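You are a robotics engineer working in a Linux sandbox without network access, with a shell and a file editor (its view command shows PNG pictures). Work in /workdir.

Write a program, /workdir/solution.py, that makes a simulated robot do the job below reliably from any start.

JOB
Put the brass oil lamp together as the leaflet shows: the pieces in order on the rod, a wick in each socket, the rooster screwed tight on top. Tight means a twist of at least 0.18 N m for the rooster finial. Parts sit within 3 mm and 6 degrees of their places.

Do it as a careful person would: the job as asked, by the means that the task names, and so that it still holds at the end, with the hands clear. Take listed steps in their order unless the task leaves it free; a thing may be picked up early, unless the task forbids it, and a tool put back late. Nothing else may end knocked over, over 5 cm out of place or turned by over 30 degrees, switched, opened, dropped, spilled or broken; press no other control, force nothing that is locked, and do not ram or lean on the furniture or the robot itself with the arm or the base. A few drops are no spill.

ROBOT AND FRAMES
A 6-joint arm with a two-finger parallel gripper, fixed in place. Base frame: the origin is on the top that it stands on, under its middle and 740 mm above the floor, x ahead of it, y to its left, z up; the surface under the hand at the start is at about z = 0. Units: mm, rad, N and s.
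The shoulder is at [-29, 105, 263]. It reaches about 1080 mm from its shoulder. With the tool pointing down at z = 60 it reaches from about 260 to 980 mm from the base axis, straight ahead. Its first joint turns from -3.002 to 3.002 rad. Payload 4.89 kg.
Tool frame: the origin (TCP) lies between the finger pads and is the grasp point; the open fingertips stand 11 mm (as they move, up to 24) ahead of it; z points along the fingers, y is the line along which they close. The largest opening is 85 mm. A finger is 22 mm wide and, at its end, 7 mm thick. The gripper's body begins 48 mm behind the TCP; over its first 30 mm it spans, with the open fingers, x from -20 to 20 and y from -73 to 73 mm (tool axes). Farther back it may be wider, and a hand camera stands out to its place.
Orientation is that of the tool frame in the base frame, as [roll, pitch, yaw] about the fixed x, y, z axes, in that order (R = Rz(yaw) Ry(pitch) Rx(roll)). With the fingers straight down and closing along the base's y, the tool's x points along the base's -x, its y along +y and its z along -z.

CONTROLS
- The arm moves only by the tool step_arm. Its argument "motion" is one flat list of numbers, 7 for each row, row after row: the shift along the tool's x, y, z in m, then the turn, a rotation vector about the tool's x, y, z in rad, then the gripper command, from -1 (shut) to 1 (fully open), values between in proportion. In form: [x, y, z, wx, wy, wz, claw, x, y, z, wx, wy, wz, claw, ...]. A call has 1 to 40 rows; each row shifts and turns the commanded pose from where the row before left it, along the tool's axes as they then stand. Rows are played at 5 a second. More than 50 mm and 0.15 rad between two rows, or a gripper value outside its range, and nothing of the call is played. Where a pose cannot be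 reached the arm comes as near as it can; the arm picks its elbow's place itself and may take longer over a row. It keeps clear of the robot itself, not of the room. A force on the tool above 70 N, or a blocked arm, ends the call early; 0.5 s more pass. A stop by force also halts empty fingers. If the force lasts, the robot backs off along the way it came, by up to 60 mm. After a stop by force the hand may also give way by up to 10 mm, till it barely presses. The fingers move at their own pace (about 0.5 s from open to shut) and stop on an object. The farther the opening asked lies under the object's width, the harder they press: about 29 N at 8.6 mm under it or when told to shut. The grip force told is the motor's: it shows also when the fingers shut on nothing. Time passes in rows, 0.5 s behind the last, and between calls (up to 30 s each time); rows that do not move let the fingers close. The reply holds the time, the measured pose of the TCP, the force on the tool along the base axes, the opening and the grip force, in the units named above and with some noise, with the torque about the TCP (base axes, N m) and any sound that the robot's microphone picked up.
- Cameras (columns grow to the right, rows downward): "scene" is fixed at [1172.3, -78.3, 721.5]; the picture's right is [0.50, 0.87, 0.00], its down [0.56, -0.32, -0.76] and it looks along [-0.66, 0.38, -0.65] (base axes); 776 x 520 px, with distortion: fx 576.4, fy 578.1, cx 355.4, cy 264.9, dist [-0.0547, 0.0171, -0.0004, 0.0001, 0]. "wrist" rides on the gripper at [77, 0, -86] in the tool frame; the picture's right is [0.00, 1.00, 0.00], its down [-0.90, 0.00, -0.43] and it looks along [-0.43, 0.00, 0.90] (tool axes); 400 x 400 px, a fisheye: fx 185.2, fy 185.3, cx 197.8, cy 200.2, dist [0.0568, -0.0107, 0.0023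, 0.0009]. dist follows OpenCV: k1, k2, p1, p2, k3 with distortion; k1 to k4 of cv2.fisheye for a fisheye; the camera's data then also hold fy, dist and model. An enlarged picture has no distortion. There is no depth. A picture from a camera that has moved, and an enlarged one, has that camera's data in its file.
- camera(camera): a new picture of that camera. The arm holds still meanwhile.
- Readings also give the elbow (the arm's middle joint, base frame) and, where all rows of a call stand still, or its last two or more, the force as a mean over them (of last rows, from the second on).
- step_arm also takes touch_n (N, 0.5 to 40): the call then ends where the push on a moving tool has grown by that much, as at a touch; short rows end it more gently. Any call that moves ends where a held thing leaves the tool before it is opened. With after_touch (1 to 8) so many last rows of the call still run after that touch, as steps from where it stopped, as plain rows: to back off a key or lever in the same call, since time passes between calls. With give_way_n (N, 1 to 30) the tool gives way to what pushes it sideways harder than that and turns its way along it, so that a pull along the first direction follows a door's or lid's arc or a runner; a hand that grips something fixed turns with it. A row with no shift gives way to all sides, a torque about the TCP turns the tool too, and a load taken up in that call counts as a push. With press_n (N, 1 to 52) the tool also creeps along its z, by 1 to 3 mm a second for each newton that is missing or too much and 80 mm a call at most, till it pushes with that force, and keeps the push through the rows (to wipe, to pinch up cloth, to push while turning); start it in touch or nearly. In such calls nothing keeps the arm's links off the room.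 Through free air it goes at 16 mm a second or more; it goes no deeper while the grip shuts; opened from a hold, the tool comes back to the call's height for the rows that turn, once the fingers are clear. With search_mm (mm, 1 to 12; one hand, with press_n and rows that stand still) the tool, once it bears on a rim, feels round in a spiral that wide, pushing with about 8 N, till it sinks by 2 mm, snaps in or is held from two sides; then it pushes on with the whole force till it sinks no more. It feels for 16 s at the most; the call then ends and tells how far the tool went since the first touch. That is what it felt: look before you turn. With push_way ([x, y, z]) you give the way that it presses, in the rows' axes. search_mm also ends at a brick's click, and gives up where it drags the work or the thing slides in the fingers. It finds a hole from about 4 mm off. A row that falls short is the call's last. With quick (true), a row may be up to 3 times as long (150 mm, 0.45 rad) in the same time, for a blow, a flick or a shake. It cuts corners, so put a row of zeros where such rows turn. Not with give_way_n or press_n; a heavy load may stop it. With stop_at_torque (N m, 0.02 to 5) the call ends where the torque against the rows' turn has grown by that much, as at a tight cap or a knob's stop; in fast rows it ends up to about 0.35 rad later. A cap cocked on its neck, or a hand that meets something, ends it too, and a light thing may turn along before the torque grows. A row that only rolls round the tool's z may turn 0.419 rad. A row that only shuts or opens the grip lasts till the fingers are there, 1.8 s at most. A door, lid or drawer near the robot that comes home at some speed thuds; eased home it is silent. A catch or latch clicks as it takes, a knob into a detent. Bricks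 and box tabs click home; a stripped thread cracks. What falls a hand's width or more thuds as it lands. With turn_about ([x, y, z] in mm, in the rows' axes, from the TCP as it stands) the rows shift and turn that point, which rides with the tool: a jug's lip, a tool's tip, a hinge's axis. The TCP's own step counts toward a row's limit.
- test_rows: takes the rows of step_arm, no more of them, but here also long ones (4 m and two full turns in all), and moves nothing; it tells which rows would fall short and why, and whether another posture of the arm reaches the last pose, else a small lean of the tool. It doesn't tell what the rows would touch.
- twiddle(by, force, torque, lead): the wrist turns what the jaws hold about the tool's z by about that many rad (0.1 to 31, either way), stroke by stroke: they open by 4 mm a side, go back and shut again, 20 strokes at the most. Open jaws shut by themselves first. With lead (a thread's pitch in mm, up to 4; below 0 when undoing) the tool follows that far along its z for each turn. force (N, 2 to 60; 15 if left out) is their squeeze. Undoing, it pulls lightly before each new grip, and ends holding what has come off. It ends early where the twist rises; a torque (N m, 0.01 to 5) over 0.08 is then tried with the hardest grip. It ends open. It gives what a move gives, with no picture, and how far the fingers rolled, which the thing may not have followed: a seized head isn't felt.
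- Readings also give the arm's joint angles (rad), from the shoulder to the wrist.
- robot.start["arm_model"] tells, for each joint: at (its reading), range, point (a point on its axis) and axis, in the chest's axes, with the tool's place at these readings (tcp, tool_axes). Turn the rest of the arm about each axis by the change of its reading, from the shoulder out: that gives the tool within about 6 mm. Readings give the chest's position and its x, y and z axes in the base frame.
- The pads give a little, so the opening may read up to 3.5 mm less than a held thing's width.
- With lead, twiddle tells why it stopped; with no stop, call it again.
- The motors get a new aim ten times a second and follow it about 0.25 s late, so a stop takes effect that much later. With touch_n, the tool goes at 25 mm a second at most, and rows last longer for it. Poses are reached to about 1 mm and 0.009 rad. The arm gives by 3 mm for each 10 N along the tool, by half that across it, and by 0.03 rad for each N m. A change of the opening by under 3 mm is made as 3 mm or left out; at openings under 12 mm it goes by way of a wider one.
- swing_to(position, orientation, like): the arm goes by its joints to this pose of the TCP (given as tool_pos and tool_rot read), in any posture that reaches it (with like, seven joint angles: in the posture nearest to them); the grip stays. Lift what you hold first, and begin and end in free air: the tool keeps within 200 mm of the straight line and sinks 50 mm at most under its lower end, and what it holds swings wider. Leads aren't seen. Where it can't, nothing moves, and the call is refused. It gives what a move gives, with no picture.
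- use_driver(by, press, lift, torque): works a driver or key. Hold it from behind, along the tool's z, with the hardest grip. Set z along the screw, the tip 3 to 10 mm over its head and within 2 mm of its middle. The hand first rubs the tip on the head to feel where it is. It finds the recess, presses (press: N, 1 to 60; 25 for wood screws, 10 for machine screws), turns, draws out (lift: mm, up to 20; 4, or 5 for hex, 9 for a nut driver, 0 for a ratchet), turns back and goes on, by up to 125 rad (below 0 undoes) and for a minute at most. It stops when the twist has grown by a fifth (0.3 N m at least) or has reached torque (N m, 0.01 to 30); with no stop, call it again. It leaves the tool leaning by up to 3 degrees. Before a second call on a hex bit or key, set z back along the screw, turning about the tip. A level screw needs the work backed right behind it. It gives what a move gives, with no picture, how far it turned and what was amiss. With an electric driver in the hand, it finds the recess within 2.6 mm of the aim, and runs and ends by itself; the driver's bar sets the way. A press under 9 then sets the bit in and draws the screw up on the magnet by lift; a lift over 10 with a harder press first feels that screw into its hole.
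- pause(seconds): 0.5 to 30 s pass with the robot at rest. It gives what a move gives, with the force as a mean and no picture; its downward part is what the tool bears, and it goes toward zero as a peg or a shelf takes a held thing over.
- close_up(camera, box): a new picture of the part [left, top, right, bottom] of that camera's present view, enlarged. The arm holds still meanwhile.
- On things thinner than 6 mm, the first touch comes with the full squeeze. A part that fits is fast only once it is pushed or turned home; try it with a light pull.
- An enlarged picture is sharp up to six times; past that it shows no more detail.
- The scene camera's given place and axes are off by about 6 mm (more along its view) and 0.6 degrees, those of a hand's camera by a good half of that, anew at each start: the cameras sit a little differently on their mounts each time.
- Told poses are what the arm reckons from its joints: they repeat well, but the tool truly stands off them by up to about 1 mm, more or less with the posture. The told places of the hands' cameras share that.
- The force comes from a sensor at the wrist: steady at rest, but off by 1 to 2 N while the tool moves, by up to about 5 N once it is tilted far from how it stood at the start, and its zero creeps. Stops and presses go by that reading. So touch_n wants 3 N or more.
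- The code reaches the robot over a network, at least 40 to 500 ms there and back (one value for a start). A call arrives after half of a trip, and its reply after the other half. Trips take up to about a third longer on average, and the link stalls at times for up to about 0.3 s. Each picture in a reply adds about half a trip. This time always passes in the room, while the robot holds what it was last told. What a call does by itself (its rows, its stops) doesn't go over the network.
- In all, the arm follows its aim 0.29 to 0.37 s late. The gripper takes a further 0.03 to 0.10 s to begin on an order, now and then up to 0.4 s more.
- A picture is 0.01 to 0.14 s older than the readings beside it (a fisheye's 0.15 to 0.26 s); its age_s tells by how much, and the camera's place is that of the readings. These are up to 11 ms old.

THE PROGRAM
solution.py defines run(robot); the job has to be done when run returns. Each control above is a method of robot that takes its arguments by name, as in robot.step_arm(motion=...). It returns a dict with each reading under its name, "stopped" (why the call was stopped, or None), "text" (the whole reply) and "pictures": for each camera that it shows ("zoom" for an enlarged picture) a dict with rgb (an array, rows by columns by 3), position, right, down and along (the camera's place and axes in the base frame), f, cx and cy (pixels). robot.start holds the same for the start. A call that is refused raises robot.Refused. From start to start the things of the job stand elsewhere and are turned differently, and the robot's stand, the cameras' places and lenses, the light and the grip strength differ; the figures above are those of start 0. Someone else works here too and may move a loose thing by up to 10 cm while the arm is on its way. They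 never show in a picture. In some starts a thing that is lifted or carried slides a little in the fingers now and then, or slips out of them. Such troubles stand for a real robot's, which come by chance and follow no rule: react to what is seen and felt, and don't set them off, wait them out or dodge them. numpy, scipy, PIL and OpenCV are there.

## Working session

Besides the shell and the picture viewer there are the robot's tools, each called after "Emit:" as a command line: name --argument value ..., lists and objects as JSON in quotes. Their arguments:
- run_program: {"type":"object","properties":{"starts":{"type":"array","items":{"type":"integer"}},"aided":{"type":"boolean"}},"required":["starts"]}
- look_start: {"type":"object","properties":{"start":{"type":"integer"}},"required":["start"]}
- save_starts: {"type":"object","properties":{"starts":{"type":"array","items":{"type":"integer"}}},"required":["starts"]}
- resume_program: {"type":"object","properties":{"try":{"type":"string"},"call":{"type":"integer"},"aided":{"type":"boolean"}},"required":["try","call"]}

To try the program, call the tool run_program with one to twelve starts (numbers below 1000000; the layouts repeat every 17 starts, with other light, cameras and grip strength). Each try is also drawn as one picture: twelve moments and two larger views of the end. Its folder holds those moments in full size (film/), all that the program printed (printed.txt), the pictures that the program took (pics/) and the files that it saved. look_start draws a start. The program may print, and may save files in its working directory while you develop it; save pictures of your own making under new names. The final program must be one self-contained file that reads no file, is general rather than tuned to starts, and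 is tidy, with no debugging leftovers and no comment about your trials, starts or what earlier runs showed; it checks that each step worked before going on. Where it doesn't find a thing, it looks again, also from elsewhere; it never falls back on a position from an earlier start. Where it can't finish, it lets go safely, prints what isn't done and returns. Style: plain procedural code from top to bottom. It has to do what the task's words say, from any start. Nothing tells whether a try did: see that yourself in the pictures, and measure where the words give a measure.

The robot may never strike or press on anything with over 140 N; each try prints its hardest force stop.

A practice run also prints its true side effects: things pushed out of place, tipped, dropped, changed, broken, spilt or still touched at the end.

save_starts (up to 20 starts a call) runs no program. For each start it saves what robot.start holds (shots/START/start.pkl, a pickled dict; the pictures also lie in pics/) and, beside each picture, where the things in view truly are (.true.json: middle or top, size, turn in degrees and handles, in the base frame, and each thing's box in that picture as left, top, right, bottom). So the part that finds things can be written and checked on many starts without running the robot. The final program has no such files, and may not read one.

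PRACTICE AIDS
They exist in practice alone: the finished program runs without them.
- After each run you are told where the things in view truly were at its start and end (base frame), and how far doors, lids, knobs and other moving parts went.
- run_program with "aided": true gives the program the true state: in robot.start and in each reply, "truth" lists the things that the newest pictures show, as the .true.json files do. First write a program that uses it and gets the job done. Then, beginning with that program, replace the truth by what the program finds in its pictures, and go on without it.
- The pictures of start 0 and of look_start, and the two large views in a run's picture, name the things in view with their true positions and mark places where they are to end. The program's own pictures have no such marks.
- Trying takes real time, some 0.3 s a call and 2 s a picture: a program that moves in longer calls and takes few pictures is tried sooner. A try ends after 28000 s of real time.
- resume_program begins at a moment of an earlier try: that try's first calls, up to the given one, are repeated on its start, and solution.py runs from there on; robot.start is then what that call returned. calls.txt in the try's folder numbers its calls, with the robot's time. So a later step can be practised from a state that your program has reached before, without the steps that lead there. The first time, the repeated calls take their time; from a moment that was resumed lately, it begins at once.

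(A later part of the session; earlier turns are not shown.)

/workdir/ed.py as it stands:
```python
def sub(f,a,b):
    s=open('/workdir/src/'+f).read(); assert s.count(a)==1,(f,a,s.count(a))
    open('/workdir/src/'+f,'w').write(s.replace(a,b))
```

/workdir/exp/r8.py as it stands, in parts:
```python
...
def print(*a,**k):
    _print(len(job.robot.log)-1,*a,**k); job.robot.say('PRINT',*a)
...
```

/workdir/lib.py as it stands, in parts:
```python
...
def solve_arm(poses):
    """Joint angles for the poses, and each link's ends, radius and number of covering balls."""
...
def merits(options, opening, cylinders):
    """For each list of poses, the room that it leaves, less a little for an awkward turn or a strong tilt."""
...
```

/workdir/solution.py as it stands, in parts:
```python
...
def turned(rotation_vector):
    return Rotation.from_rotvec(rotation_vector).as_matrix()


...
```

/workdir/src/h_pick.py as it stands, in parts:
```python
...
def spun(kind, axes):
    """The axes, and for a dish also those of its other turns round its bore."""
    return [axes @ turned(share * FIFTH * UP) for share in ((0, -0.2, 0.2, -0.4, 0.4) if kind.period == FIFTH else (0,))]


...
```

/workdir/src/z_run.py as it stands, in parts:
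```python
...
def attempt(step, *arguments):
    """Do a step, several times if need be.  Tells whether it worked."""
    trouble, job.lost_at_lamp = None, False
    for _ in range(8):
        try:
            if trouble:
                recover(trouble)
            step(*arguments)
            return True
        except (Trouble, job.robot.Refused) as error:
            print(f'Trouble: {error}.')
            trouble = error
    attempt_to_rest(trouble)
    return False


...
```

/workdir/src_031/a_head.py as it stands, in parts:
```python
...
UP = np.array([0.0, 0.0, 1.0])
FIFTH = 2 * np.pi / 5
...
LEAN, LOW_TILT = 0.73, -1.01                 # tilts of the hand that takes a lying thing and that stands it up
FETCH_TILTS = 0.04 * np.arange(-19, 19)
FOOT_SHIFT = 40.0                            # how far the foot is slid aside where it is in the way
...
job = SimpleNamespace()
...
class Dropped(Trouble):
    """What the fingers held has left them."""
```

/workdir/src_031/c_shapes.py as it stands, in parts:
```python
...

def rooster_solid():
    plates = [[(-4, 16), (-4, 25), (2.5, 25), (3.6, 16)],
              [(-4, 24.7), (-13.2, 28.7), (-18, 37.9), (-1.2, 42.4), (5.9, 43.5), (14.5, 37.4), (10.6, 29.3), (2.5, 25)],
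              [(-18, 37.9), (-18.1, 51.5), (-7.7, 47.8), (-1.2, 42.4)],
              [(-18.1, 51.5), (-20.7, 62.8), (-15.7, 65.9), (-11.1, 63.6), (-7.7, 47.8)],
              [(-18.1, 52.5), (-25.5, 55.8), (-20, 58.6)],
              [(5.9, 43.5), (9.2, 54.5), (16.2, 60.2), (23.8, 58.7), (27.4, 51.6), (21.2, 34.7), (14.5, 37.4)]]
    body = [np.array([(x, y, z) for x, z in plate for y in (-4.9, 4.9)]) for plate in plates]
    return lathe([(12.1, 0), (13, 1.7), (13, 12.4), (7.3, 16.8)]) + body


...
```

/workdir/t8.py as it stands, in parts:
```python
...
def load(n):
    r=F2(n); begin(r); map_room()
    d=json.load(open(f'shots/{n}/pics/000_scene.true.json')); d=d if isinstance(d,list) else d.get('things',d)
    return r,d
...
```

```bash
cd /workdir && python3 - <<'E'
import pickle
for r,cs in (('033_start1037',(378,384,385,386,387)),('033_start1026',(412,417,418,419,420))):
    L=pickle.load(open(f'runs/{r}/log.pkl','rb'))
    for c in cs:
        print('=====',r,c,L[c][0],len(L[c][1].get('motion',[]))//7); print(L[c][2]['text'])
E
```

```text
===== 033_start1037 378 step_arm 40
time_s: 649.5
tool_pos: [735.9, 309.0, 96.3]
tool_rot: [3.136, -1.007, 2.45]
contact_force: [-0.5, -1.2, -2.6]
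wrist_torque: [0.21, 0.04, -0.15]
gripper_width: 25.2
finger_force: 31.3
joint angles: [0.052, 1.218, 0.0, 0.634, 0.993, 0.958, 0.459]
elbow: [458.0, 28.0, 409.8]
joints allow a turn about the tool's z of: [2.443, -3.491]
chest position: [0.0, 0.1, 263.0]
chest axes: [[1.0, -0.0001, 0.0], [0.0001, 1.0, 0.0], [0.0, 0.0, 1.0]]
===== 033_start1037 384 step_arm 2
time_s: 659.0
tool_pos: [736.7, 308.3, 22.2]
tool_rot: [3.126, -1.148, 2.456]
contact_force: [-0.2, -0.1, -1.5]
mean force: [-0.37, -0.25, -1.68]
wrist_torque: [0.17, 0.11, -0.02]
gripper_width: 38.4
finger_force: 0.1
joint angles: [0.037, 1.45, 0.0, 0.396, 0.822, 0.908, 0.351]
elbow: [481.0, 22.9, 314.1]
joints allow a turn about the tool's z of: [2.618, -3.316]
chest position: [0.0, 0.1, 263.0]
chest axes: [[1.0, 0.0, 0.0], [0.0, 1.0, 0.0], [0.0, 0.0, 1.0]]
===== 033_start1037 385 step_arm 6
time_s: 660.5
tool_pos: [756.2, 290.8, 34.3]
tool_rot: [-3.138, -1.145, 2.437]
contact_force: [-0.4, -0.8, -1.5]
wrist_torque: [0.18, 0.09, -0.11]
gripper_width: 38.4
finger_force: 0.1
joint angles: [0.017, 1.602, 0.0, 0.045, 0.618, 0.929, 0.347]
elbow: [484.9, 14.0, 249.8]
out of reach, approached as far as the arm can: row 3 (row 3: joint 3 at its end (1 is at the shoulder); short by 5.0 mm and 0.0 rad)
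joints allow a turn about the tool's z of: [2.618, -3.316]
chest position: [0.0, 0.1, 263.0]
chest axes: [[1.0, 0.0, 0.0], [0.0, 1.0, 0.0], [0.0, 0.0, 1.0]]
===== 033_start1037 386 step_arm 21
time_s: 662.2
tool_pos: [752.5, 292.4, 103.4]
tool_rot: [3.136, -1.075, 2.532]
contact_force: [-0.9, -0.7, -1.4]
wrist_torque: [0.18, 0.05, -0.14]
gripper_width: 26.4
finger_force: 0.0
joint angles: [0.04, 1.503, 0.0, 0.044, 0.576, 1.004, 0.349]
elbow: [482.8, 24.0, 292.0]
out of reach, approached as far as the arm can: row 4 (row 4: joint 3 at its end (1 is at the shoulder); short by 5.0 mm and 0.122 rad)
joints allow a turn about the tool's z of: [2.618, -3.316]
chest position: [0.0, 0.1, 263.0]
chest axes: [[1.0, 0.0, 0.0], [0.0, 1.0, 0.0], [0.0, 0.0, 1.0]]
===== 033_start1037 387 step_arm 9
time_s: 664.9
tool_pos: [750.4, 292.0, 146.0]
tool_rot: [3.133, -1.073, 2.531]
contact_force: [-0.9, -0.2, -1.8]
wrist_torque: [0.17, 0.1, -0.1]
gripper_width: 26.4
finger_force: 0.0
joint angles: [0.04, 1.463, 0.0, 0.021, 0.513, 1.002, 0.349]
elbow: [482.1, 24.1, 309.2]
out of reach, approached as far as the arm can: row 6 (row 6: joint 3 at its end (1 is at the shoulder); short by 9.0 mm and 0.0 rad)
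joints allow a turn about the tool's z of: [2.618, -3.316]
chest position: [0.0, 0.1, 263.0]
chest axes: [[1.0, 0.0, 0.0], [0.0, 1.0, 0.0], [0.0, 0.0, 1.0]]
===== 033_start1026 412 step_arm 27
time_s: 781.2
tool_pos: [509.6, 616.4, 94.7]
tool_rot: [-3.14, -1.005, -1.049]
contact_force: [-1.3, 2.0, 1.9]
mean force: [-0.89, 1.83, 1.82]
wrist_torque: [0.23, 0.09, -0.05]
gripper_width: 25.2
finger_force: 38.8
joint angles: [1.004, 1.236, 0.0, 0.648, 1.255, 2.417, -0.801]
elbow: [270.1, 341.8, 402.9]
joints allow a turn about the tool's z of: [3.84, -2.269]
chest position: [-0.1, 0.2, 263.2]
chest axes: [[1.0, 0.0, 0.0], [0.0, 1.0, 0.0], [0.0, 0.0, 1.0]]
===== 033_start1026 417 step_arm 2
time_s: 790.2
tool_pos: [509.2, 617.8, 22.0]
tool_rot: [-3.138, -1.142, -1.051]
contact_force: [-1.1, 2.2, 3.8]
mean force: [-1.08, 2.05, 3.87]
wrist_torque: [0.33, 0.17, -0.08]
gripper_width: 37.2
finger_force: 0.0
joint angles: [1.021, 1.461, 0.0, 0.408, 1.063, 2.498, -0.653]
elbow: [274.8, 364.1, 310.0]
joints allow a turn about the tool's z of: [3.665, -2.269]
chest position: [-0.1, 0.2, 263.2]
chest axes: [[1.0, 0.0, 0.0], [0.0, 1.0, 0.0], [0.0, 0.0, 1.0]]
===== 033_start1026 418 step_arm 6
time_s: 792.0
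tool_pos: [493.0, 643.3, 35.7]
tool_rot: [-3.135, -1.136, -1.05]
contact_force: [-1.2, 1.6, 3.6]
wrist_torque: [0.35, 0.13, -0.05]
gripper_width: 37.2
finger_force: 0.0
joint angles: [1.051, 1.614, 0.0, 0.04, 0.833, 2.475, -0.627]
elbow: [265.0, 372.0, 244.0]
out of reach, approached as far as the arm can: row 4 (row 4: joint 3 at its end (1 is at the shoulder); short by 12.0 mm and 0.0 rad)
joints allow a turn about the tool's z of: [3.665, -2.443]
chest position: [-0.1, 0.2, 263.2]
chest axes: [[1.0, 0.0, 0.0], [0.0, 1.0, 0.0], [0.0, 0.0, 1.0]]
===== 033_start1026 419 step_arm 20
time_s: 793.5
tool_pos: [493.6, 640.5, 102.3]
tool_rot: [3.142, -1.103, -1.088]
contact_force: [-1.1, 2.0, 3.6]
wrist_torque: [0.3, 0.11, -0.08]
gripper_width: 26.4
finger_force: 0.1
joint angles: [1.04, 1.536, 0.0, 0.021, 0.749, 2.431, -0.628]
elbow: [269.0, 370.0, 278.1]
out of reach, approached as far as the arm can: row 3 (row 3: joint 3 at its end (1 is at the shoulder); short by 3.0 mm and 0.052 rad)
joints allow a turn about the tool's z of: [3.665, -2.443]
chest position: [-0.1, 0.2, 263.2]
chest axes: [[1.0, 0.0, 0.0], [0.0, 1.0, 0.0], [0.0, 0.0, 1.0]]
===== 033_start1026 420 step_arm 9
time_s: 797.5
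tool_pos: [493.4, 638.8, 162.7]
tool_rot: [-3.133, -1.097, -1.091]
contact_force: [-1.3, 1.7, 3.3]
mean force: [-1.24, 1.74, 3.58]
wrist_torque: [0.28, 0.09, -0.06]
gripper_width: 26.4
finger_force: 0.0
joint angles: [1.04, 1.461, 0.0, 0.019, 0.686, 2.433, -0.635]
elbow: [268.2, 368.0, 309.1]
joints allow a turn about the tool's z of: [0.0, 0.0]
chest position: [-0.1, 0.2, 263.2]
chest axes: [[1.0, 0.0, 0.0], [0.0, 1.0, 0.0], [0.0, 0.0, 1.0]]
```

```bash
cd /workdir && cp -r src src_033 && cat ed.py && python3 - <<'E'
from ed import sub
sub('h_pick', """        merit = merits(options, opening, cylinders)
        for k in np.argsort""", """        elbows = solve_arm(np.array(options)[:, -1])[0][:, 2]
        merit = merits(options, opening, cylinders) * (elbows > BENT_ELBOW)
        for k in np.argsort""") if False else None
E
awk 'length>120{print FILENAME": "FNR": "length}' src/*.py
python3 - <<'E'
import re,ast
s=''.join(open(f).read() for f in sorted(__import__('glob').glob('/workdir/src/*.py')))
t=ast.parse(s)
names=[]
for n in t.body:
    if isinstance(n,(ast.FunctionDef,ast.ClassDef)): names.append(n.name)
    elif isinstance(n,ast.Assign):
        for tg in n.targets:
            names+= [x.id for x in ast.walk(tg) if isinstance(x,ast.Name)]
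for n in names:
    c=len(re.findall(r'\b'+n+r'\b',s))
    if c<2: print('unused',n)
attrs=set(re.findall(r'job\.(\w+)',s))
for a in sorted(attrs):
    c=len(re.findall(r'job\.'+a+r'\b',s))
    if c<2: print('attr once',a)
E
python3 -m pyflakes lib.py 2>&1 | head
```

```text
def sub(f,a,b):
    s=open('/workdir/src/'+f).read(); assert s.count(a)==1,(f,a,s.count(a))
    open('/workdir/src/'+f,'w').write(s.replace(a,b))
src/c_shapes.py: 44: 121
src/h_pick.py: 68: 121
unused run
python3.13: No module named pyflakes
```

```bash
cd /workdir && python3 - <<'E'
from ed import sub
sub('h_pick.py', """        merit = merits(options, opening, cylinders)
        for k in np.argsort""", """        elbows = solve_arm(np.array(options)[:, -1])[0][:, 2]
        merit = merits(options, opening, cylinders) * (elbows > BENT_ELBOW)
        for k in np.argsort""")
sub('a_head.py', """FETCH_TILTS =""", """BENT_ELBOW = 0.8                             # bend that leaves the arm some reach to spare
FETCH_TILTS =""")
sub('h_pick.py', """    return [axes @ turned(share * FIFTH * UP) for share in ((0, -0.2, 0.2, -0.4, 0.4) if kind.period == FIFTH else (0,))]
""", """    shares = (0, -0.2, 0.2, -0.4, 0.4) if kind.period == FIFTH else (0,)
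    return [axes @ turned(share * FIFTH * UP) for share in shares]
""")
sub('c_shapes.py', """              [(-4, 24.7), (-13.2, 28.7), (-18, 37.9), (-1.2, 42.4), (5.9, 43.5), (14.5, 37.4), (10.6, 29.3), (2.5, 25)],
""", """              [(-4, 24.7), (-13.2, 28.7), (-18, 37.9), (-1.2, 42.4),
               (5.9, 43.5), (14.5, 37.4), (10.6, 29.3), (2.5, 25)],
""")
sub('c_shapes.py', """def rooster_solid():
""", """def rooster_solid():
    \"\"\"A round nut under flat plates: leg, body, neck, head, beak and tail.\"\"\"
""")
sub('z_run.py', """    \"\"\"Do a step, several times if need be.  Tells whether it worked.\"\"\"
""", """    \"\"\"Do a step, several times if need be; a refused call counts as trouble too.  Tells whether it worked.\"\"\"
""")
sub('z_run.py', """        except (Trouble, job.robot.Refused) as error:
            print(""", """        except (*MISHAPS, job.robot.Refused) as error:
            print(""")
sub('z_run.py', """        except (Trouble, job.robot.Refused) as error:
            trouble = error
""", """        except (*MISHAPS, job.robot.Refused) as error:
            trouble = error
""")
sub('a_head.py', """    \"\"\"What the fingers held has left them.\"\"\"
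""", """    \"\"\"What the fingers held has left them.\"\"\"


MISHAPS = (Trouble, ValueError, IndexError, cv2.error)       # the last three: a picture that shows nothing to work on
""")
E
./build.sh && awk 'length>120{print FILENAME": "FNR": "length}' solution.py; grep -n "print(" solution.py; sed -n 1,60p solution.py
```

```text
1810 solution.py
1777:            print(f'Trouble: {error}.')
1808:            print('Not done: ' + '; '.join(text for text, *_ in steps[number:]) + '.')
1810:    print('The lamp is assembled and the rooster is tight.')
"""Assemble the brass oil lamp: pieces on the rod, wicks in the sockets, rooster screwed on top.

Lengths are in mm and angles in rad.  A pose of the hand is [x, y, z, azimuth, tilt]: the fingers
close along a level line, the hand camera lies toward the azimuth, and a positive tilt leans the
hand that way.  A shape is a list of convex point sets in the frame of its thing.
"""
from types import SimpleNamespace

import cv2
import numpy as np
from scipy.spatial.transform import Rotation

UP = np.array([0.0, 0.0, 1.0])
FIFTH = 2 * np.pi / 5

# The arm and its stand.
BASE_AXIS = np.array([60.0, 0.0])
SHOULDER_HEIGHT, UPPER_ARM, FOREARM, SIDE_OFFSET, WRIST_LINK, HAND_LENGTH = 263, 425, 392, 134, 100, 242
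JOINT_LOW = np.array([-2.9, -1.55, 0.16, -1.0, 0.35, -2.98])
JOINT_HIGH = np.array([2.1, 1.85, 2.78, 4.2, 2.79, 2.98])
STAND = [(x, y, 55, 105) for x in (-95, 10, 115) for y in (-185, -115, -45, 25, 95)]
STAND += [(60, 0, 80, 330), (-85, -175, 45, 1500)]
FULL_OPENING = 85.0
SHUT = 0.0
TOUCH = 5.0                                  # N of push that end a careful move
HOVER = 12.0                                 # gap between a held piece and the rod's tip while looking
RISES = (120, 70, 35, 16, 0)                 # heights over a grip by which the hand comes down
BACK_OFF = 45.0                              # way that the opened fingers draw back along their length
LEAN, LOW_TILT = 0.73, -1.01                 # tilts of the hand that takes a lying thing and that stands it up
BENT_ELBOW = 0.8                             # bend that leaves the arm some reach to spare
FETCH_TILTS = 0.04 * np.arange(-19, 19)
FOOT_SHIFT = 40.0                            # how far the foot is slid aside where it is in the way
FORK, WIDE = 15.0, 72.0                      # openings that turn the rooster loosely, and that turn round it
TIGHT, FIRM = 0.3, 0.23                      # N m of twist that are aimed at, and that do if it rises no more
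AZIMUTHS = np.arange(36) * 2 * np.pi / 36
DISH_YAWS = np.arange(6) * FIFTH / 6

# The map of the wall and the leaflet: half its width, and its cells.
MAP_SPAN, MAP_CELL = 1400, 10
LEAFLET_HEIGHT, LEAFLET_LEAN = 270.0, 0.43
TABLE_HUES = np.array([-0.28, -0.145])       # of the green table in white light

job = SimpleNamespace()


class Trouble(Exception):
    """A step did not work; the text says what was seen or felt."""


class Dropped(Trouble):
    """What the fingers held has left them."""


MISHAPS = (Trouble, ValueError, IndexError, cv2.error)       # the last three: a picture that shows nothing to work on


# ---------------------------------------------------------------- geometry

def wrap(angle, period=2 * np.pi):
    return (angle + period / 2) % period - period / 2
```

Emit:
run_program --starts '[2006,2007,2008,2009,2010,2011,2012,2013,2014,2015,2016,2017]' --aided false

```text
start 2006: the program ran to its end; ended at 1116 s after 484 calls; force stops 0; side effects: none; picture: runs/034_start2006/film.png
truly, at the start (base frame, mm): oil lamp foot middle [500.0, 315.0, 119.0], turned 0.0 degrees; tall baluster middle [328.0, 290.0, 24.0], turned -16.0 degrees; flat lamp collar middle [457.0, 438.0, 7.0], turned 156.0 degrees; large oil dish middle [244.0, 412.0, 14.0], turned 85.0 degrees; ball bead middle [330.0, 58.0, 13.0], turned -45.0 degrees; waisted baluster middle [319.0, 147.0, 16.0], turned 93.0 degrees; small oil dish middle [856.0, 320.0, 12.0], turned -18.0 degrees; cone bead middle [215.0, 234.0, 10.0], turned 146.0 degrees; lamp wick middle [618.0, 201.0, 18.0], turned 31.0 degrees; lamp wick middle [721.0, 227.0, 18.0], turned 145.0 degrees; lamp wick middle [520.0, 166.0, 18.0], turned -19.0 degrees; lamp wick middle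 [547.0, 200.0, 18.0], turned 159.0 degrees; lamp wick middle [654.0, 311.0, 18.0], turned -144.0 degrees; rooster finial middle [562.0, 569.0, 10.0], turned 91.0 degrees; lamp leaflet middle [230.0, 604.0, 133.0], turned 0.0 degrees; wick rack middle [700.0, 420.0, 7.0], turned 0.0 degrees
truly, at the end (base frame, mm): oil lamp foot middle [499.0, 315.0, 119.0], turned 0.0 degrees; tall baluster middle [498.0, 314.0, 64.0], turned -96.0 degrees; large oil dish middle [500.0, 309.0, 114.0], turned 20.0 degrees; ball bead middle [498.0, 314.0, 141.0], turned -151.0 degrees; waisted baluster middle [498.0, 314.0, 170.0], turned 17.0 degrees; small oil dish middle [499.0, 311.0, 197.0], turned 20.0 degrees; cone bead middle [498.0, 314.0, 219.0], turned -18.0 degrees; lamp wick middle [462.0, 339.0, 123.0], turned -25.0 degrees; lamp wick middle [465.0, 288.0, 123.0], turned 162.0 degrees; lamp wick middle [541.0, 316.0, 123.0], turned 113.0 degrees; lamp wick middle [513.0, 275.0, 123.0], turned 159.0 degrees; lamp wick middle [510.0, 356.0, 123.0], turned -41.0 degrees; rooster finial middle [500.0, 315.0, 261.0], turned -151.0 degrees
The lamp is assembled and the rooster is tight.

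start 2007: the program ran to its end; ended at 944 s after 464 calls; force stops 0; side effects: none; picture: runs/034_start2007/film.png
truly, at the start (base frame, mm): oil lamp foot middle [572.0, -283.0, 119.0], turned -47.0 degrees; tall baluster middle [406.0, -141.0, 24.0], turned 37.0 degrees; flat lamp collar middle [609.0, -532.0, 7.0], turned -107.0 degrees; large oil dish middle [427.0, 67.0, 14.0], turned -51.0 degrees; ball bead middle [476.0, -98.0, 13.0], turned -118.0 degrees; waisted baluster middle [760.0, -501.0, 16.0], turned 15.0 degrees; small oil dish middle [838.0, -434.0, 12.0], turned -51.0 degrees; cone bead middle [339.0, -56.0, 10.0], turned 103.0 degrees; lamp wick middle [730.0, -437.0, 18.0], turned 126.0 degrees; lamp wick middle [644.0, -166.0, 18.0], turned 22.0 degrees; lamp wick middle [772.0, -320.0, 18.0], turned 160.0 degrees; lamp wick middle [652.0, -340.0, 18.0], turned 55.0 degrees; lamp wick middle [506.0, -443.0, 18.0], turned -73.0 degrees; rooster finial middle [388.0, -359.0, 10.0], turned -62.0 degrees
truly, at the end (base frame, mm): oil lamp foot middle [572.0, -284.0, 119.0], turned -48.0 degrees; tall baluster middle [572.0, -284.0, 64.0], turned -53.0 degrees; large oil dish middle [569.0, -288.0, 114.0], turned -32.0 degrees; ball bead middle [572.0, -283.0, 141.0], turned 160.0 degrees; waisted baluster middle [572.0, -284.0, 170.0], turned -36.0 degrees; small oil dish middle [569.0, -283.0, 197.0], turned -104.0 degrees; cone bead middle [572.0, -284.0, 219.0], turned -90.0 degrees; lamp wick middle [530.0, -274.0, 123.0], turned 103.0 degrees; lamp wick middle [612.0, -268.0, 123.0], turned -54.0 degrees; lamp wick middle [600.0, -316.0, 123.0], turned 61.0 degrees; lamp wick middle [550.0, -320.0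, 123.0], turned -42.0 degrees; lamp wick middle [569.0, -240.0, 123.0], turned -167.0 degrees; rooster finial middle [573.0, -283.0, 261.0], turned -130.0 degrees; lamp leaflet middle [635.0, 149.0, 133.0], turned -43.0 degrees
The lamp is assembled and the rooster is tight.

start 2008: the program ran to its end; ended at 974 s after 485 calls; force stops 0; side effects: none; picture: runs/034_start2008/film.png
truly, at the start (base frame, mm): oil lamp foot middle [460.0, 349.0, 119.0], turned -17.0 degrees; tall baluster middle [563.0, 102.0, 24.0], turned 107.0 degrees; flat lamp collar middle [615.0, 553.0, 7.0], turned 21.0 degrees; large oil dish middle [247.0, 332.0, 14.0], turned 6.0 degrees; ball bead middle [363.0, 79.0, 13.0], turned -50.0 degrees; waisted baluster middle [686.0, 538.0, 16.0], turned 175.0 degrees; small oil dish middle [921.0, 457.0, 12.0], turned 152.0 degrees; cone bead middle [375.0, 150.0, 10.0], turned -72.0 degrees; lamp wick middle [532.0, 514.0, 18.0], turned 144.0 degrees; lamp wick middle [510.0, 156.0, 18.0], turned -160.0 degrees; lamp wick middle [748.0, 317.0, 18.0], turned 165.0 degrees; lamp wick middle [655.0, 482.0, 18.0], turned 31.0 degrees; lamp wick middle [613.0, 107.0, 18.0], turned -63.0 degrees; rooster finial middle [498.0, 215.0, 10.0], turned 74.0 degrees; wick rack middle [750.0, 420.0, 7.0], turned 0.0 degrees
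truly, at the end (base frame, mm): oil lamp foot middle [480.0, 395.0, 119.0], turned -20.0 degrees; tall baluster middle [480.0, 395.0, 64.0], turned 147.0 degrees; large oil dish middle [475.0, 393.0, 114.0], turned -69.0 degrees; ball bead middle [480.0, 395.0, 141.0], turned -141.0 degrees; waisted baluster middle [480.0, 395.0, 170.0], turned 113.0 degrees; small oil dish middle [482.0, 398.0, 197.0], turned 149.0 degrees; cone bead middle [480.0, 395.0, 219.0], turned -53.0 degrees; lamp wick middle [453.0, 428.0, 123.0], turned -94.0 degrees; lamp wick middle [440.0, 379.0, 123.0], turned -58.0 degrees; lamp wick middle [521.0, 383.0, 123.0], turned -50.0 degrees; lamp wick middle [504.0, 430.0, 123.0], turned 90.0 degrees; lamp wick middle [482.0, 352.0, 123.0], turned 20.0 degrees; rooster finial middle [481.0, 394.0, 261.0], turned 125.0 degrees
The lamp is assembled and the rooster is tight.

start 2009: the program ran to its end; ended at 1258 s after 500 calls; force stops 0; side effects: none; picture: runs/034_start2009/film.png
truly, at the start (base frame, mm): oil lamp foot middle [420.0, 108.0, 119.0], turned 176.0 degrees; tall baluster middle [353.0, 425.0, 24.0], turned 13.0 degrees; flat lamp collar middle [461.0, 266.0, 7.0], turned 23.0 degrees; large oil dish middle [218.0, 385.0, 14.0], turned 5.0 degrees; ball bead middle [260.0, 199.0, 13.0], turned 67.0 degrees; waisted baluster middle [584.0, 271.0, 16.0], turned -149.0 degrees; small oil dish middle [638.0, 167.0, 12.0], turned 175.0 degrees; cone bead middle [187.0, 215.0, 10.0], turned 4.0 degrees; lamp wick middle [673.0, 346.0, 18.0], turned 22.0 degrees; lamp wick middle [451.0, 445.0, 18.0], turned 0.0 degrees; lamp wick middle [838.0, 259.0, 18.0], turned -2.0 degrees; lamp wick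 middle [613.0, 366.0, 18.0], turned -176.0 degrees; lamp wick middle [761.0, 600.0, 18.0], turned 160.0 degrees; rooster finial middle [378.0, 281.0, 10.0], turned 71.0 degrees; wick rack middle [650.0, 420.0, 7.0], turned 0.0 degrees
truly, at the end (base frame, mm): oil lamp foot middle [420.0, 109.0, 119.0], turned 176.0 degrees; tall baluster middle [420.0, 109.0, 64.0], turned 23.0 degrees; large oil dish middle [418.0, 104.0, 114.0], turned -25.0 degrees; ball bead middle [419.0, 109.0, 141.0], turned -147.0 degrees; waisted baluster middle [420.0, 109.0, 170.0], turned -30.0 degrees; small oil dish middle [419.0, 113.0, 197.0], turned -169.0 degrees; cone bead middle [419.0, 109.0, 219.0], turned -38.0 degrees; lamp wick middle [411.0, 152.0, 123.0], turned -148.0 degrees; lamp wick middle [451.0, 80.0, 123.0], turned 86.0 degrees; lamp wick middle [402.0, 70.0, 123.0], turned 40.0 degrees; lamp wick middle [457.0, 130.0, 123.0], turned 122.0 degrees; rooster finial middle [420.0, 107.0, 261.0], turned 90.0 degrees
The lamp is assembled and the rooster is tight.

start 2010: the program ran to its end; ended at 1263 s after 544 calls; force stops 0; side effects: none; picture: runs/034_start2010/film.png
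truly, at the start (base frame, mm): oil lamp foot middle [612.0, -185.0, 119.0], turned -41.0 degrees; tall baluster middle [500.0, -358.0, 24.0], turned 35.0 degrees; flat lamp collar middle [708.0, -588.0, 7.0], turned 106.0 degrees; large oil dish middle [359.0, 39.0, 14.0], turned 82.0 degrees; ball bead middle [428.0, -161.0, 13.0], turned -89.0 degrees; waisted baluster middle [875.0, -226.0, 16.0], turned 50.0 degrees; small oil dish middle [868.0, -517.0, 12.0], turned 59.0 degrees; cone bead middle [578.0, -65.0, 10.0], turned 39.0 degrees; lamp wick middle [769.0, -488.0, 18.0], turned 79.0 degrees; lamp wick middle [873.0, -408.0, 18.0], turned 175.0 degrees; lamp wick middle [641.0, -66.0, 18.0], turned -43.0 degrees; lamp wick middle [731.0, -476.0, 18.0], turned 41.0 degrees; lamp wick middle [685.0, -298.0, 18.0], turned 155.0 degrees; rooster finial middle [896.0, -127.0, 10.0], turned -41.0 degrees; lamp leaflet middle [556.0, 191.0, 133.0], turned -52.0 degrees
truly, at the end (base frame, mm): oil lamp foot middle [612.0, -185.0, 119.0], turned -42.0 degrees; tall baluster middle [613.0, -185.0, 64.0], turned 65.0 degrees; large oil dish middle [609.0, -189.0, 114.0], turned -43.0 degrees; ball bead middle [612.0, -186.0, 141.0], turned -103.0 degrees; waisted baluster middle [612.0, -185.0, 170.0], turned -1.0 degrees; small oil dish middle [616.0, -185.0, 197.0], turned 100.0 degrees; cone bead middle [612.0, -185.0, 219.0], turned 118.0 degrees; lamp wick middle [583.0, -217.0, 123.0], turned 145.0 degrees; lamp wick middle [573.0, -167.0, 123.0], turned 166.0 degrees; lamp wick middle [655.0, -177.0, 123.0], turned -142.0 degrees; lamp wick middle [634.0, -223.0, 123.0], turned -161.0 degrees; lamp wick middle [618.0, -142.0, 123.0], turned -62.0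 degrees; rooster finial middle [612.0, -187.0, 261.0], turned 62.0 degrees; wick rack middle [792.0, -269.0, 7.0], turned -45.0 degrees
Trouble: the rooster has slipped out of the fingers.
Trouble: the rooster has shifted between the fingers.
The lamp is assembled and the rooster is tight.

start 2011: the program ran to its end; ended at 1015 s after 492 calls; force stops 0; side effects: none; picture: runs/034_start2011/film.png
truly, at the start (base frame, mm): oil lamp foot middle [258.0, -525.0, 119.0], turned -74.0 degrees; tall baluster middle [231.0, -394.0, 24.0], turned -108.0 degrees; flat lamp collar middle [108.0, -677.0, 7.0], turned -4.0 degrees; large oil dish middle [368.0, -166.0, 14.0], turned 116.0 degrees; ball bead middle [143.0, -299.0, 13.0], turned 17.0 degrees; waisted baluster middle [496.0, -536.0, 16.0], turned -57.0 degrees; small oil dish middle [195.0, -797.0, 12.0], turned 158.0 degrees; cone bead middle [133.0, -361.0, 10.0], turned 154.0 degrees; lamp wick middle [594.0, -708.0, 18.0], turned -71.0 degrees; lamp wick middle [484.0, -700.0, 18.0], turned -23.0 degrees; lamp wick middle [292.0, -691.0, 18.0], turned -166.0 degrees; lamp wick middle [493.0, -818.0, 18.0], turned 10.0 degrees; lamp wick middle [389.0, -899.0, 18.0], turned 164.0 degrees; rooster finial middle [45.0, -577.0, 10.0], turned 2.0 degrees; wick rack middle [420.0, -700.0, 7.0], turned -90.0 degrees; lamp leaflet middle [588.0, -190.0, 133.0], turned -90.0 degrees
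truly, at the end (base frame, mm): oil lamp foot middle [258.0, -524.0, 119.0], turned -75.0 degrees; tall baluster middle [257.0, -523.0, 64.0], turned -68.0 degrees; large oil dish middle [256.0, -529.0, 114.0], turned -17.0 degrees; ball bead middle [258.0, -523.0, 141.0], turned 167.0 degrees; waisted baluster middle [258.0, -524.0, 170.0], turned 137.0 degrees; small oil dish middle [260.0, -522.0, 197.0], turned 126.0 degrees; cone bead middle [257.0, -524.0, 219.0], turned -128.0 degrees; lamp wick middle [215.0, -524.0, 123.0], turned 16.0 degrees; lamp wick middle [245.0, -564.0, 123.0], turned 38.0 degrees; lamp wick middle [292.0, -498.0, 123.0], turned 9.0 degrees; lamp wick middle [244.0, -483.0, 123.0], turned -42.0 degrees; lamp wick middle [293.0, -548.0, 123.0], turned 7.0 degrees; rooster finial middle [256.0, -524.0, 261.0], turned 8.0 degrees
The lamp is assembled and the rooster is tight.

start 2012: the program ran to its end; ended at 1102 s after 484 calls; force stops 0; side effects: none; picture: runs/034_start2012/film.png
truly, at the start (base frame, mm): oil lamp foot middle [163.0, 554.0, 119.0], turned -33.0 degrees; tall baluster middle [172.0, 385.0, 24.0], turned -82.0 degrees; flat lamp collar middle [314.0, 746.0, 7.0], turned -117.0 degrees; large oil dish middle [-1.0, 363.0, 14.0], turned 39.0 degrees; ball bead middle [241.0, 449.0, 13.0], turned -151.0 degrees; waisted baluster middle [336.0, 662.0, 16.0], turned 35.0 degrees; small oil dish middle [85.0, 887.0, 12.0], turned -44.0 degrees; cone bead middle [368.0, 501.0, 10.0], turned -130.0 degrees; lamp wick middle [266.0, 511.0, 18.0], turned 160.0 degrees; lamp wick middle [118.0, 658.0, 18.0], turned 61.0 degrees; lamp wick middle [-11.0, 532.0, 18.0], turned -79.0 degrees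; lamp wick middle [53.0, 650.0, 18.0], turned 156.0 degrees; lamp wick middle [320.0, 905.0, 18.0], turned -165.0 degrees; rooster finial middle [538.0, 724.0, 10.0], turned -79.0 degrees
truly, at the end (base frame, mm): oil lamp foot middle [163.0, 553.0, 119.0], turned -33.0 degrees; tall baluster middle [163.0, 552.0, 64.0], turned -33.0 degrees; large oil dish middle [159.0, 549.0, 114.0], turned -52.0 degrees; ball bead middle [163.0, 552.0, 141.0], turned 158.0 degrees; small oil dish middle [165.0, 549.0, 197.0], turned 20.0 degrees; cone bead middle [163.0, 553.0, 219.0], turned -112.0 degrees; lamp wick middle [176.0, 594.0, 123.0], turned -68.0 degrees; lamp wick middle [206.0, 554.0, 123.0], turned -28.0 degrees; lamp wick middle [178.0, 512.0, 123.0], turned -127.0 degrees; rooster finial middle [165.0, 552.0, 261.0], turned 164.0 degrees
The lamp is assembled and the rooster is tight.

start 2013: the program ran to its end; ended at 994 s after 486 calls; force stops 0; side effects: none; picture: runs/034_start2013/film.png
truly, at the start (base frame, mm): oil lamp foot middle [568.0, 282.0, 119.0], turned 165.0 degrees; tall baluster middle [668.0, 74.0, 24.0], turned -153.0 degrees; flat lamp collar middle [449.0, 105.0, 7.0], turned -67.0 degrees; large oil dish middle [238.0, 269.0, 14.0], turned 152.0 degrees; ball bead middle [388.0, -5.0, 13.0], turned 141.0 degrees; waisted baluster middle [791.0, 203.0, 16.0], turned -72.0 degrees; small oil dish middle [932.0, 346.0, 12.0], turned -123.0 degrees; cone bead middle [450.0, 307.0, 10.0], turned -97.0 degrees; lamp wick middle [671.0, 128.0, 18.0], turned 155.0 degrees; lamp wick middle [916.0, 258.0, 18.0], turned -4.0 degrees; lamp wick middle [520.0, 89.0, 18.0], turned 173.0 degrees; lamp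 wick middle [701.0, 155.0, 18.0], turned -89.0 degrees; lamp wick middle [823.0, 142.0, 18.0], turned 88.0 degrees; rooster finial middle [560.0, 473.0, 10.0], turned -138.0 degrees; lamp leaflet middle [274.0, 525.0, 133.0], turned 3.0 degrees; wick rack middle [750.0, 370.0, 7.0], turned 0.0 degrees
truly, at the end (base frame, mm): oil lamp foot middle [594.0, 252.0, 119.0], turned 165.0 degrees; tall baluster middle [594.0, 252.0, 64.0], turned 155.0 degrees; large oil dish middle [598.0, 249.0, 114.0], turned 53.0 degrees; ball bead middle [594.0, 252.0, 141.0], turned -109.0 degrees; waisted baluster middle [594.0, 252.0, 170.0], turned -84.0 degrees; small oil dish middle [593.0, 256.0, 197.0], turned -163.0 degrees; cone bead middle [594.0, 252.0, 219.0], turned -83.0 degrees; lamp wick middle [581.0, 212.0, 123.0], turned 146.0 degrees; lamp wick middle [629.0, 226.0, 123.0], turned 67.0 degrees; lamp wick middle [551.0, 253.0, 123.0], turned 162.0 degrees; lamp wick middle [582.0, 293.0, 123.0], turned 139.0 degrees; lamp wick middle [630.0, 277.0, 123.0], turned 4.0 degrees; rooster finial middle [593.0, 254.0, 261.0], turned -73.0 degrees
The lamp is assembled and the rooster is tight.

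start 2014: the program ran to its end; ended at 1083 s after 525 calls; force stops 0; side effects: none; picture: runs/034_start2014/film.png
truly, at the start (base frame, mm): oil lamp foot middle [295.0, -544.0, 119.0], turned -168.0 degrees; tall baluster middle [23.0, -329.0, 24.0], turned 29.0 degrees; flat lamp collar middle [82.0, -739.0, 7.0], turned -110.0 degrees; large oil dish middle [243.0, -202.0, 14.0], turned 156.0 degrees; ball bead middle [50.0, -628.0, 13.0], turned -53.0 degrees; waisted baluster middle [98.0, -560.0, 16.0], turned -146.0 degrees; small oil dish middle [242.0, -925.0, 12.0], turned -102.0 degrees; cone bead middle [240.0, -365.0, 10.0], turned -98.0 degrees; lamp wick middle [167.0, -583.0, 18.0], turned 63.0 degrees; lamp wick middle [143.0, -405.0, 18.0], turned -176.0 degrees; lamp wick middle [244.0, -734.0, 18.0], turned -49.0 degrees; lamp wick middle [213.0, -679.0, 18.0], turned -145.0 degrees; lamp wick middle [257.0, -689.0, 18.0], turned -155.0 degrees; rooster finial middle [456.0, -715.0, 10.0], turned 22.0 degrees
truly, at the end (base frame, mm): oil lamp foot middle [294.0, -544.0, 119.0], turned -169.0 degrees; tall baluster middle [294.0, -544.0, 64.0], turned 135.0 degrees; large oil dish middle [291.0, -539.0, 114.0], turned -150.0 degrees; ball bead middle [294.0, -544.0, 141.0], turned -15.0 degrees; waisted baluster middle [294.0, -544.0, 170.0], turned -95.0 degrees; small oil dish middle [292.0, -541.0, 197.0], turned -151.0 degrees; cone bead middle [294.0, -544.0, 219.0], turned -109.0 degrees; lamp wick middle [323.0, -512.0, 123.0], turned -142.0 degrees; lamp wick middle [272.0, -507.0, 123.0], turned -89.0 degrees; lamp wick middle [252.0, -553.0, 123.0], turned 39.0 degrees; lamp wick middle [290.0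, -587.0, 123.0], turned -90.0 degrees; lamp wick middle [333.0, -561.0, 123.0], turned 20.0 degrees; rooster finial middle [296.0, -544.0, 261.0], turned -163.0 degrees; lamp leaflet middle [499.0, -384.0, 133.0], turned -91.0 degrees
Trouble: the rooster has slipped out of the fingers.
The lamp is assembled and the rooster is tight.

start 2015: the program ran to its end; ended at 1003 s after 489 calls; force stops 0; side effects: none; picture: runs/034_start2015/film.png
truly, at the start (base frame, mm): oil lamp foot middle [522.0, 368.0, 119.0], turned -168.0 degrees; tall baluster middle [460.0, 176.0, 24.0], turned 72.0 degrees; flat lamp collar middle [693.0, 322.0, 7.0], turned -56.0 degrees; large oil dish middle [256.0, 279.0, 14.0], turned 69.0 degrees; ball bead middle [293.0, 431.0, 13.0], turned 2.0 degrees; waisted baluster middle [701.0, -11.0, 16.0], turned 108.0 degrees; small oil dish middle [832.0, 289.0, 12.0], turned -116.0 degrees; cone bead middle [418.0, 94.0, 10.0], turned 27.0 degrees; lamp wick middle [605.0, 185.0, 18.0], turned 83.0 degrees; lamp wick middle [640.0, 448.0, 18.0], turned -160.0 degrees; lamp wick middle [551.0, 240.0, 18.0], turned -105.0 degrees; lamp wick middle [631.0, 501.0, 18.0], turned 123.0 degrees; lamp wick middle [781.0, 474.0, 18.0], turned 145.0 degrees; rooster finial middle [615.0, 98.0, 10.0], turned 60.0 degrees; lamp leaflet middle [278.0, 590.0, 133.0], turned 0.0 degrees
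truly, at the end (base frame, mm): oil lamp foot middle [523.0, 368.0, 119.0], turned -168.0 degrees; tall baluster middle [524.0, 369.0, 64.0], turned 31.0 degrees; large oil dish middle [521.0, 364.0, 114.0], turned -29.0 degrees; ball bead middle [524.0, 368.0, 141.0], turned -58.0 degrees; waisted baluster middle [524.0, 368.0, 170.0], turned 148.0 degrees; small oil dish middle [521.0, 369.0, 197.0], turned -103.0 degrees; cone bead middle [524.0, 368.0, 219.0], turned 53.0 degrees; lamp wick middle [563.0, 386.0, 123.0], turned -169.0 degrees; lamp wick middle [519.0, 411.0, 123.0], turned -34.0 degrees; lamp wick middle [503.0, 331.0, 123.0], turned -133.0 degrees; lamp wick middle [553.0, 337.0, 123.0], turned 95.0 degrees; lamp wick middle [482.0, 377.0, 123.0], turned 44.0 degrees; rooster finial middle [523.0, 370.0, 261.0], turned -68.0 degrees
The lamp is assembled and the rooster is tight.

start 2016: the program ran to its end; ended at 1130 s after 564 calls; force stops 0; side effects: none; picture: runs/034_start2016/film.png
truly, at the start (base frame, mm): oil lamp foot middle [801.0, -205.0, 119.0], turned -68.0 degrees; tall baluster middle [816.0, 64.0, 24.0], turned 178.0 degrees; flat lamp collar middle [1068.0, -28.0, 7.0], turned 75.0 degrees; large oil dish middle [555.0, -91.0, 14.0], turned -21.0 degrees; ball bead middle [626.0, 45.0, 13.0], turned 62.0 degrees; waisted baluster middle [973.0, -166.0, 16.0], turned 107.0 degrees; small oil dish middle [1076.0, -191.0, 12.0], turned 58.0 degrees; cone bead middle [792.0, -72.0, 10.0], turned -112.0 degrees; lamp wick middle [853.0, -45.0, 18.0], turned 161.0 degrees; lamp wick middle [767.0, 26.0, 18.0], turned -120.0 degrees; lamp wick middle [811.0, -16.0, 18.0], turned -15.0 degrees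; lamp wick middle [908.0, 54.0, 18.0], turned 23.0 degrees; lamp wick middle [933.0, 20.0, 18.0], turned -110.0 degrees; rooster finial middle [895.0, 216.0, 10.0], turned 94.0 degrees; lamp leaflet middle [567.0, 253.0, 133.0], turned -3.0 degrees
truly, at the end (base frame, mm): oil lamp foot middle [774.0, -177.0, 119.0], turned -68.0 degrees; tall baluster middle [775.0, -177.0, 64.0], turned 147.0 degrees; large oil dish middle [772.0, -182.0, 114.0], turned -32.0 degrees; ball bead middle [775.0, -177.0, 141.0], turned 18.0 degrees; waisted baluster middle [774.0, -178.0, 170.0], turned 36.0 degrees; small oil dish middle [777.0, -180.0, 197.0], turned 40.0 degrees; cone bead middle [774.0, -178.0, 219.0], turned -24.0 degrees; lamp wick middle [733.0, -167.0, 123.0], turned -172.0 degrees; lamp wick middle [802.0, -211.0, 123.0], turned 11.0 degrees; lamp wick middle [814.0, -162.0, 123.0], turned 178.0 degrees; lamp wick middle [772.0, -135.0, 123.0], turned 169.0 degrees; lamp wick middle [752.0, -215.0, 123.0], turned 69.0 degrees; rooster finial middle [775.0, -176.0, 261.0], turned -110.0 degrees
Trouble: the rooster has shifted between the fingers.
The lamp is assembled and the rooster is tight.

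start 2017: the program ran to its end; ended at 1070 s after 529 calls; force stops 0; side effects: none; picture: runs/034_start2017/film.png
truly, at the start (base frame, mm): oil lamp foot middle [344.0, 181.0, 119.0], turned -172.0 degrees; tall baluster middle [415.0, 336.0, 24.0], turned 116.0 degrees; flat lamp collar middle [796.0, 126.0, 7.0], turned -65.0 degrees; large oil dish middle [170.0, 371.0, 14.0], turned -54.0 degrees; ball bead middle [311.0, 383.0, 13.0], turned -46.0 degrees; waisted baluster middle [727.0, 542.0, 16.0], turned 147.0 degrees; small oil dish middle [858.0, 308.0, 12.0], turned 92.0 degrees; cone bead middle [569.0, 303.0, 10.0], turned -71.0 degrees; lamp wick middle [706.0, 368.0, 18.0], turned 10.0 degrees; lamp wick middle [726.0, 478.0, 18.0], turned 101.0 degrees; lamp wick middle [639.0, 67.0, 18.0], turned -82.0 degrees; lamp wick middle [681.0, 276.0, 18.0], turned -151.0 degrees; lamp wick middle [605.0, 256.0, 18.0], turned 175.0 degrees; rooster finial middle [483.0, 141.0, 10.0], turned 75.0 degrees; lamp leaflet middle [213.0, 595.0, 133.0], turned 0.0 degrees
truly, at the end (base frame, mm): oil lamp foot middle [373.0, 149.0, 119.0], turned -170.0 degrees; tall baluster middle [372.0, 149.0, 64.0], turned 167.0 degrees; large oil dish middle [369.0, 146.0, 114.0], turned -40.0 degrees; ball bead middle [372.0, 150.0, 141.0], turned -117.0 degrees; waisted baluster middle [373.0, 149.0, 170.0], turned -154.0 degrees; small oil dish middle [373.0, 153.0, 197.0], turned 174.0 degrees; cone bead middle [372.0, 149.0, 219.0], turned -73.0 degrees; lamp wick middle [345.0, 117.0, 123.0], turned 96.0 degrees; lamp wick middle [395.0, 114.0, 123.0], turned 30.0 degrees; lamp wick middle [376.0, 193.0, 123.0], turned 93.0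 degrees; lamp wick middle [415.0, 160.0, 123.0], turned 65.0 degrees; rooster finial middle [373.0, 151.0, 261.0], turned -83.0 degrees
The lamp is assembled and the rooster is tight.
```

```bash
cd /workdir; ls; ls runs/034_start2006 runs/034_start2006/film | head -40
```

```text
__pycache__
base0.py
build.sh
cal1.py
cal2.py
cal3.py
cal4.py
cal5.py
cal6.py
cal7.py
cal8.py
calib.py
ed.py
exp
kin.py
lib.py
mont.py
off16.npy
pics
rect.py
rp.py
runs
shots
slips.py
solution.py
src
src_029
src_031
src_033
start0
sumr.py
t.sh
t1.py
t10.py
t11.py
t12.py
t13.py
t14.py
t15.py
t2.py
t3.py
t4.py
t5.py
t6.py
t7.py
t8.py
t9.py
tr.sh
tru.py
v
runs/034_start2006:
calls.txt
film
film.png
pics
printed.txt
solution.py

runs/034_start2006/film:
00_0s.png
01_28s.png
02_75s.png
03_113s.png
04_161s.png
05_266s.png
06_374s.png
07_578s.png
08_678s.png
09_794s.png
10_990s.png
11_1116s.png
```

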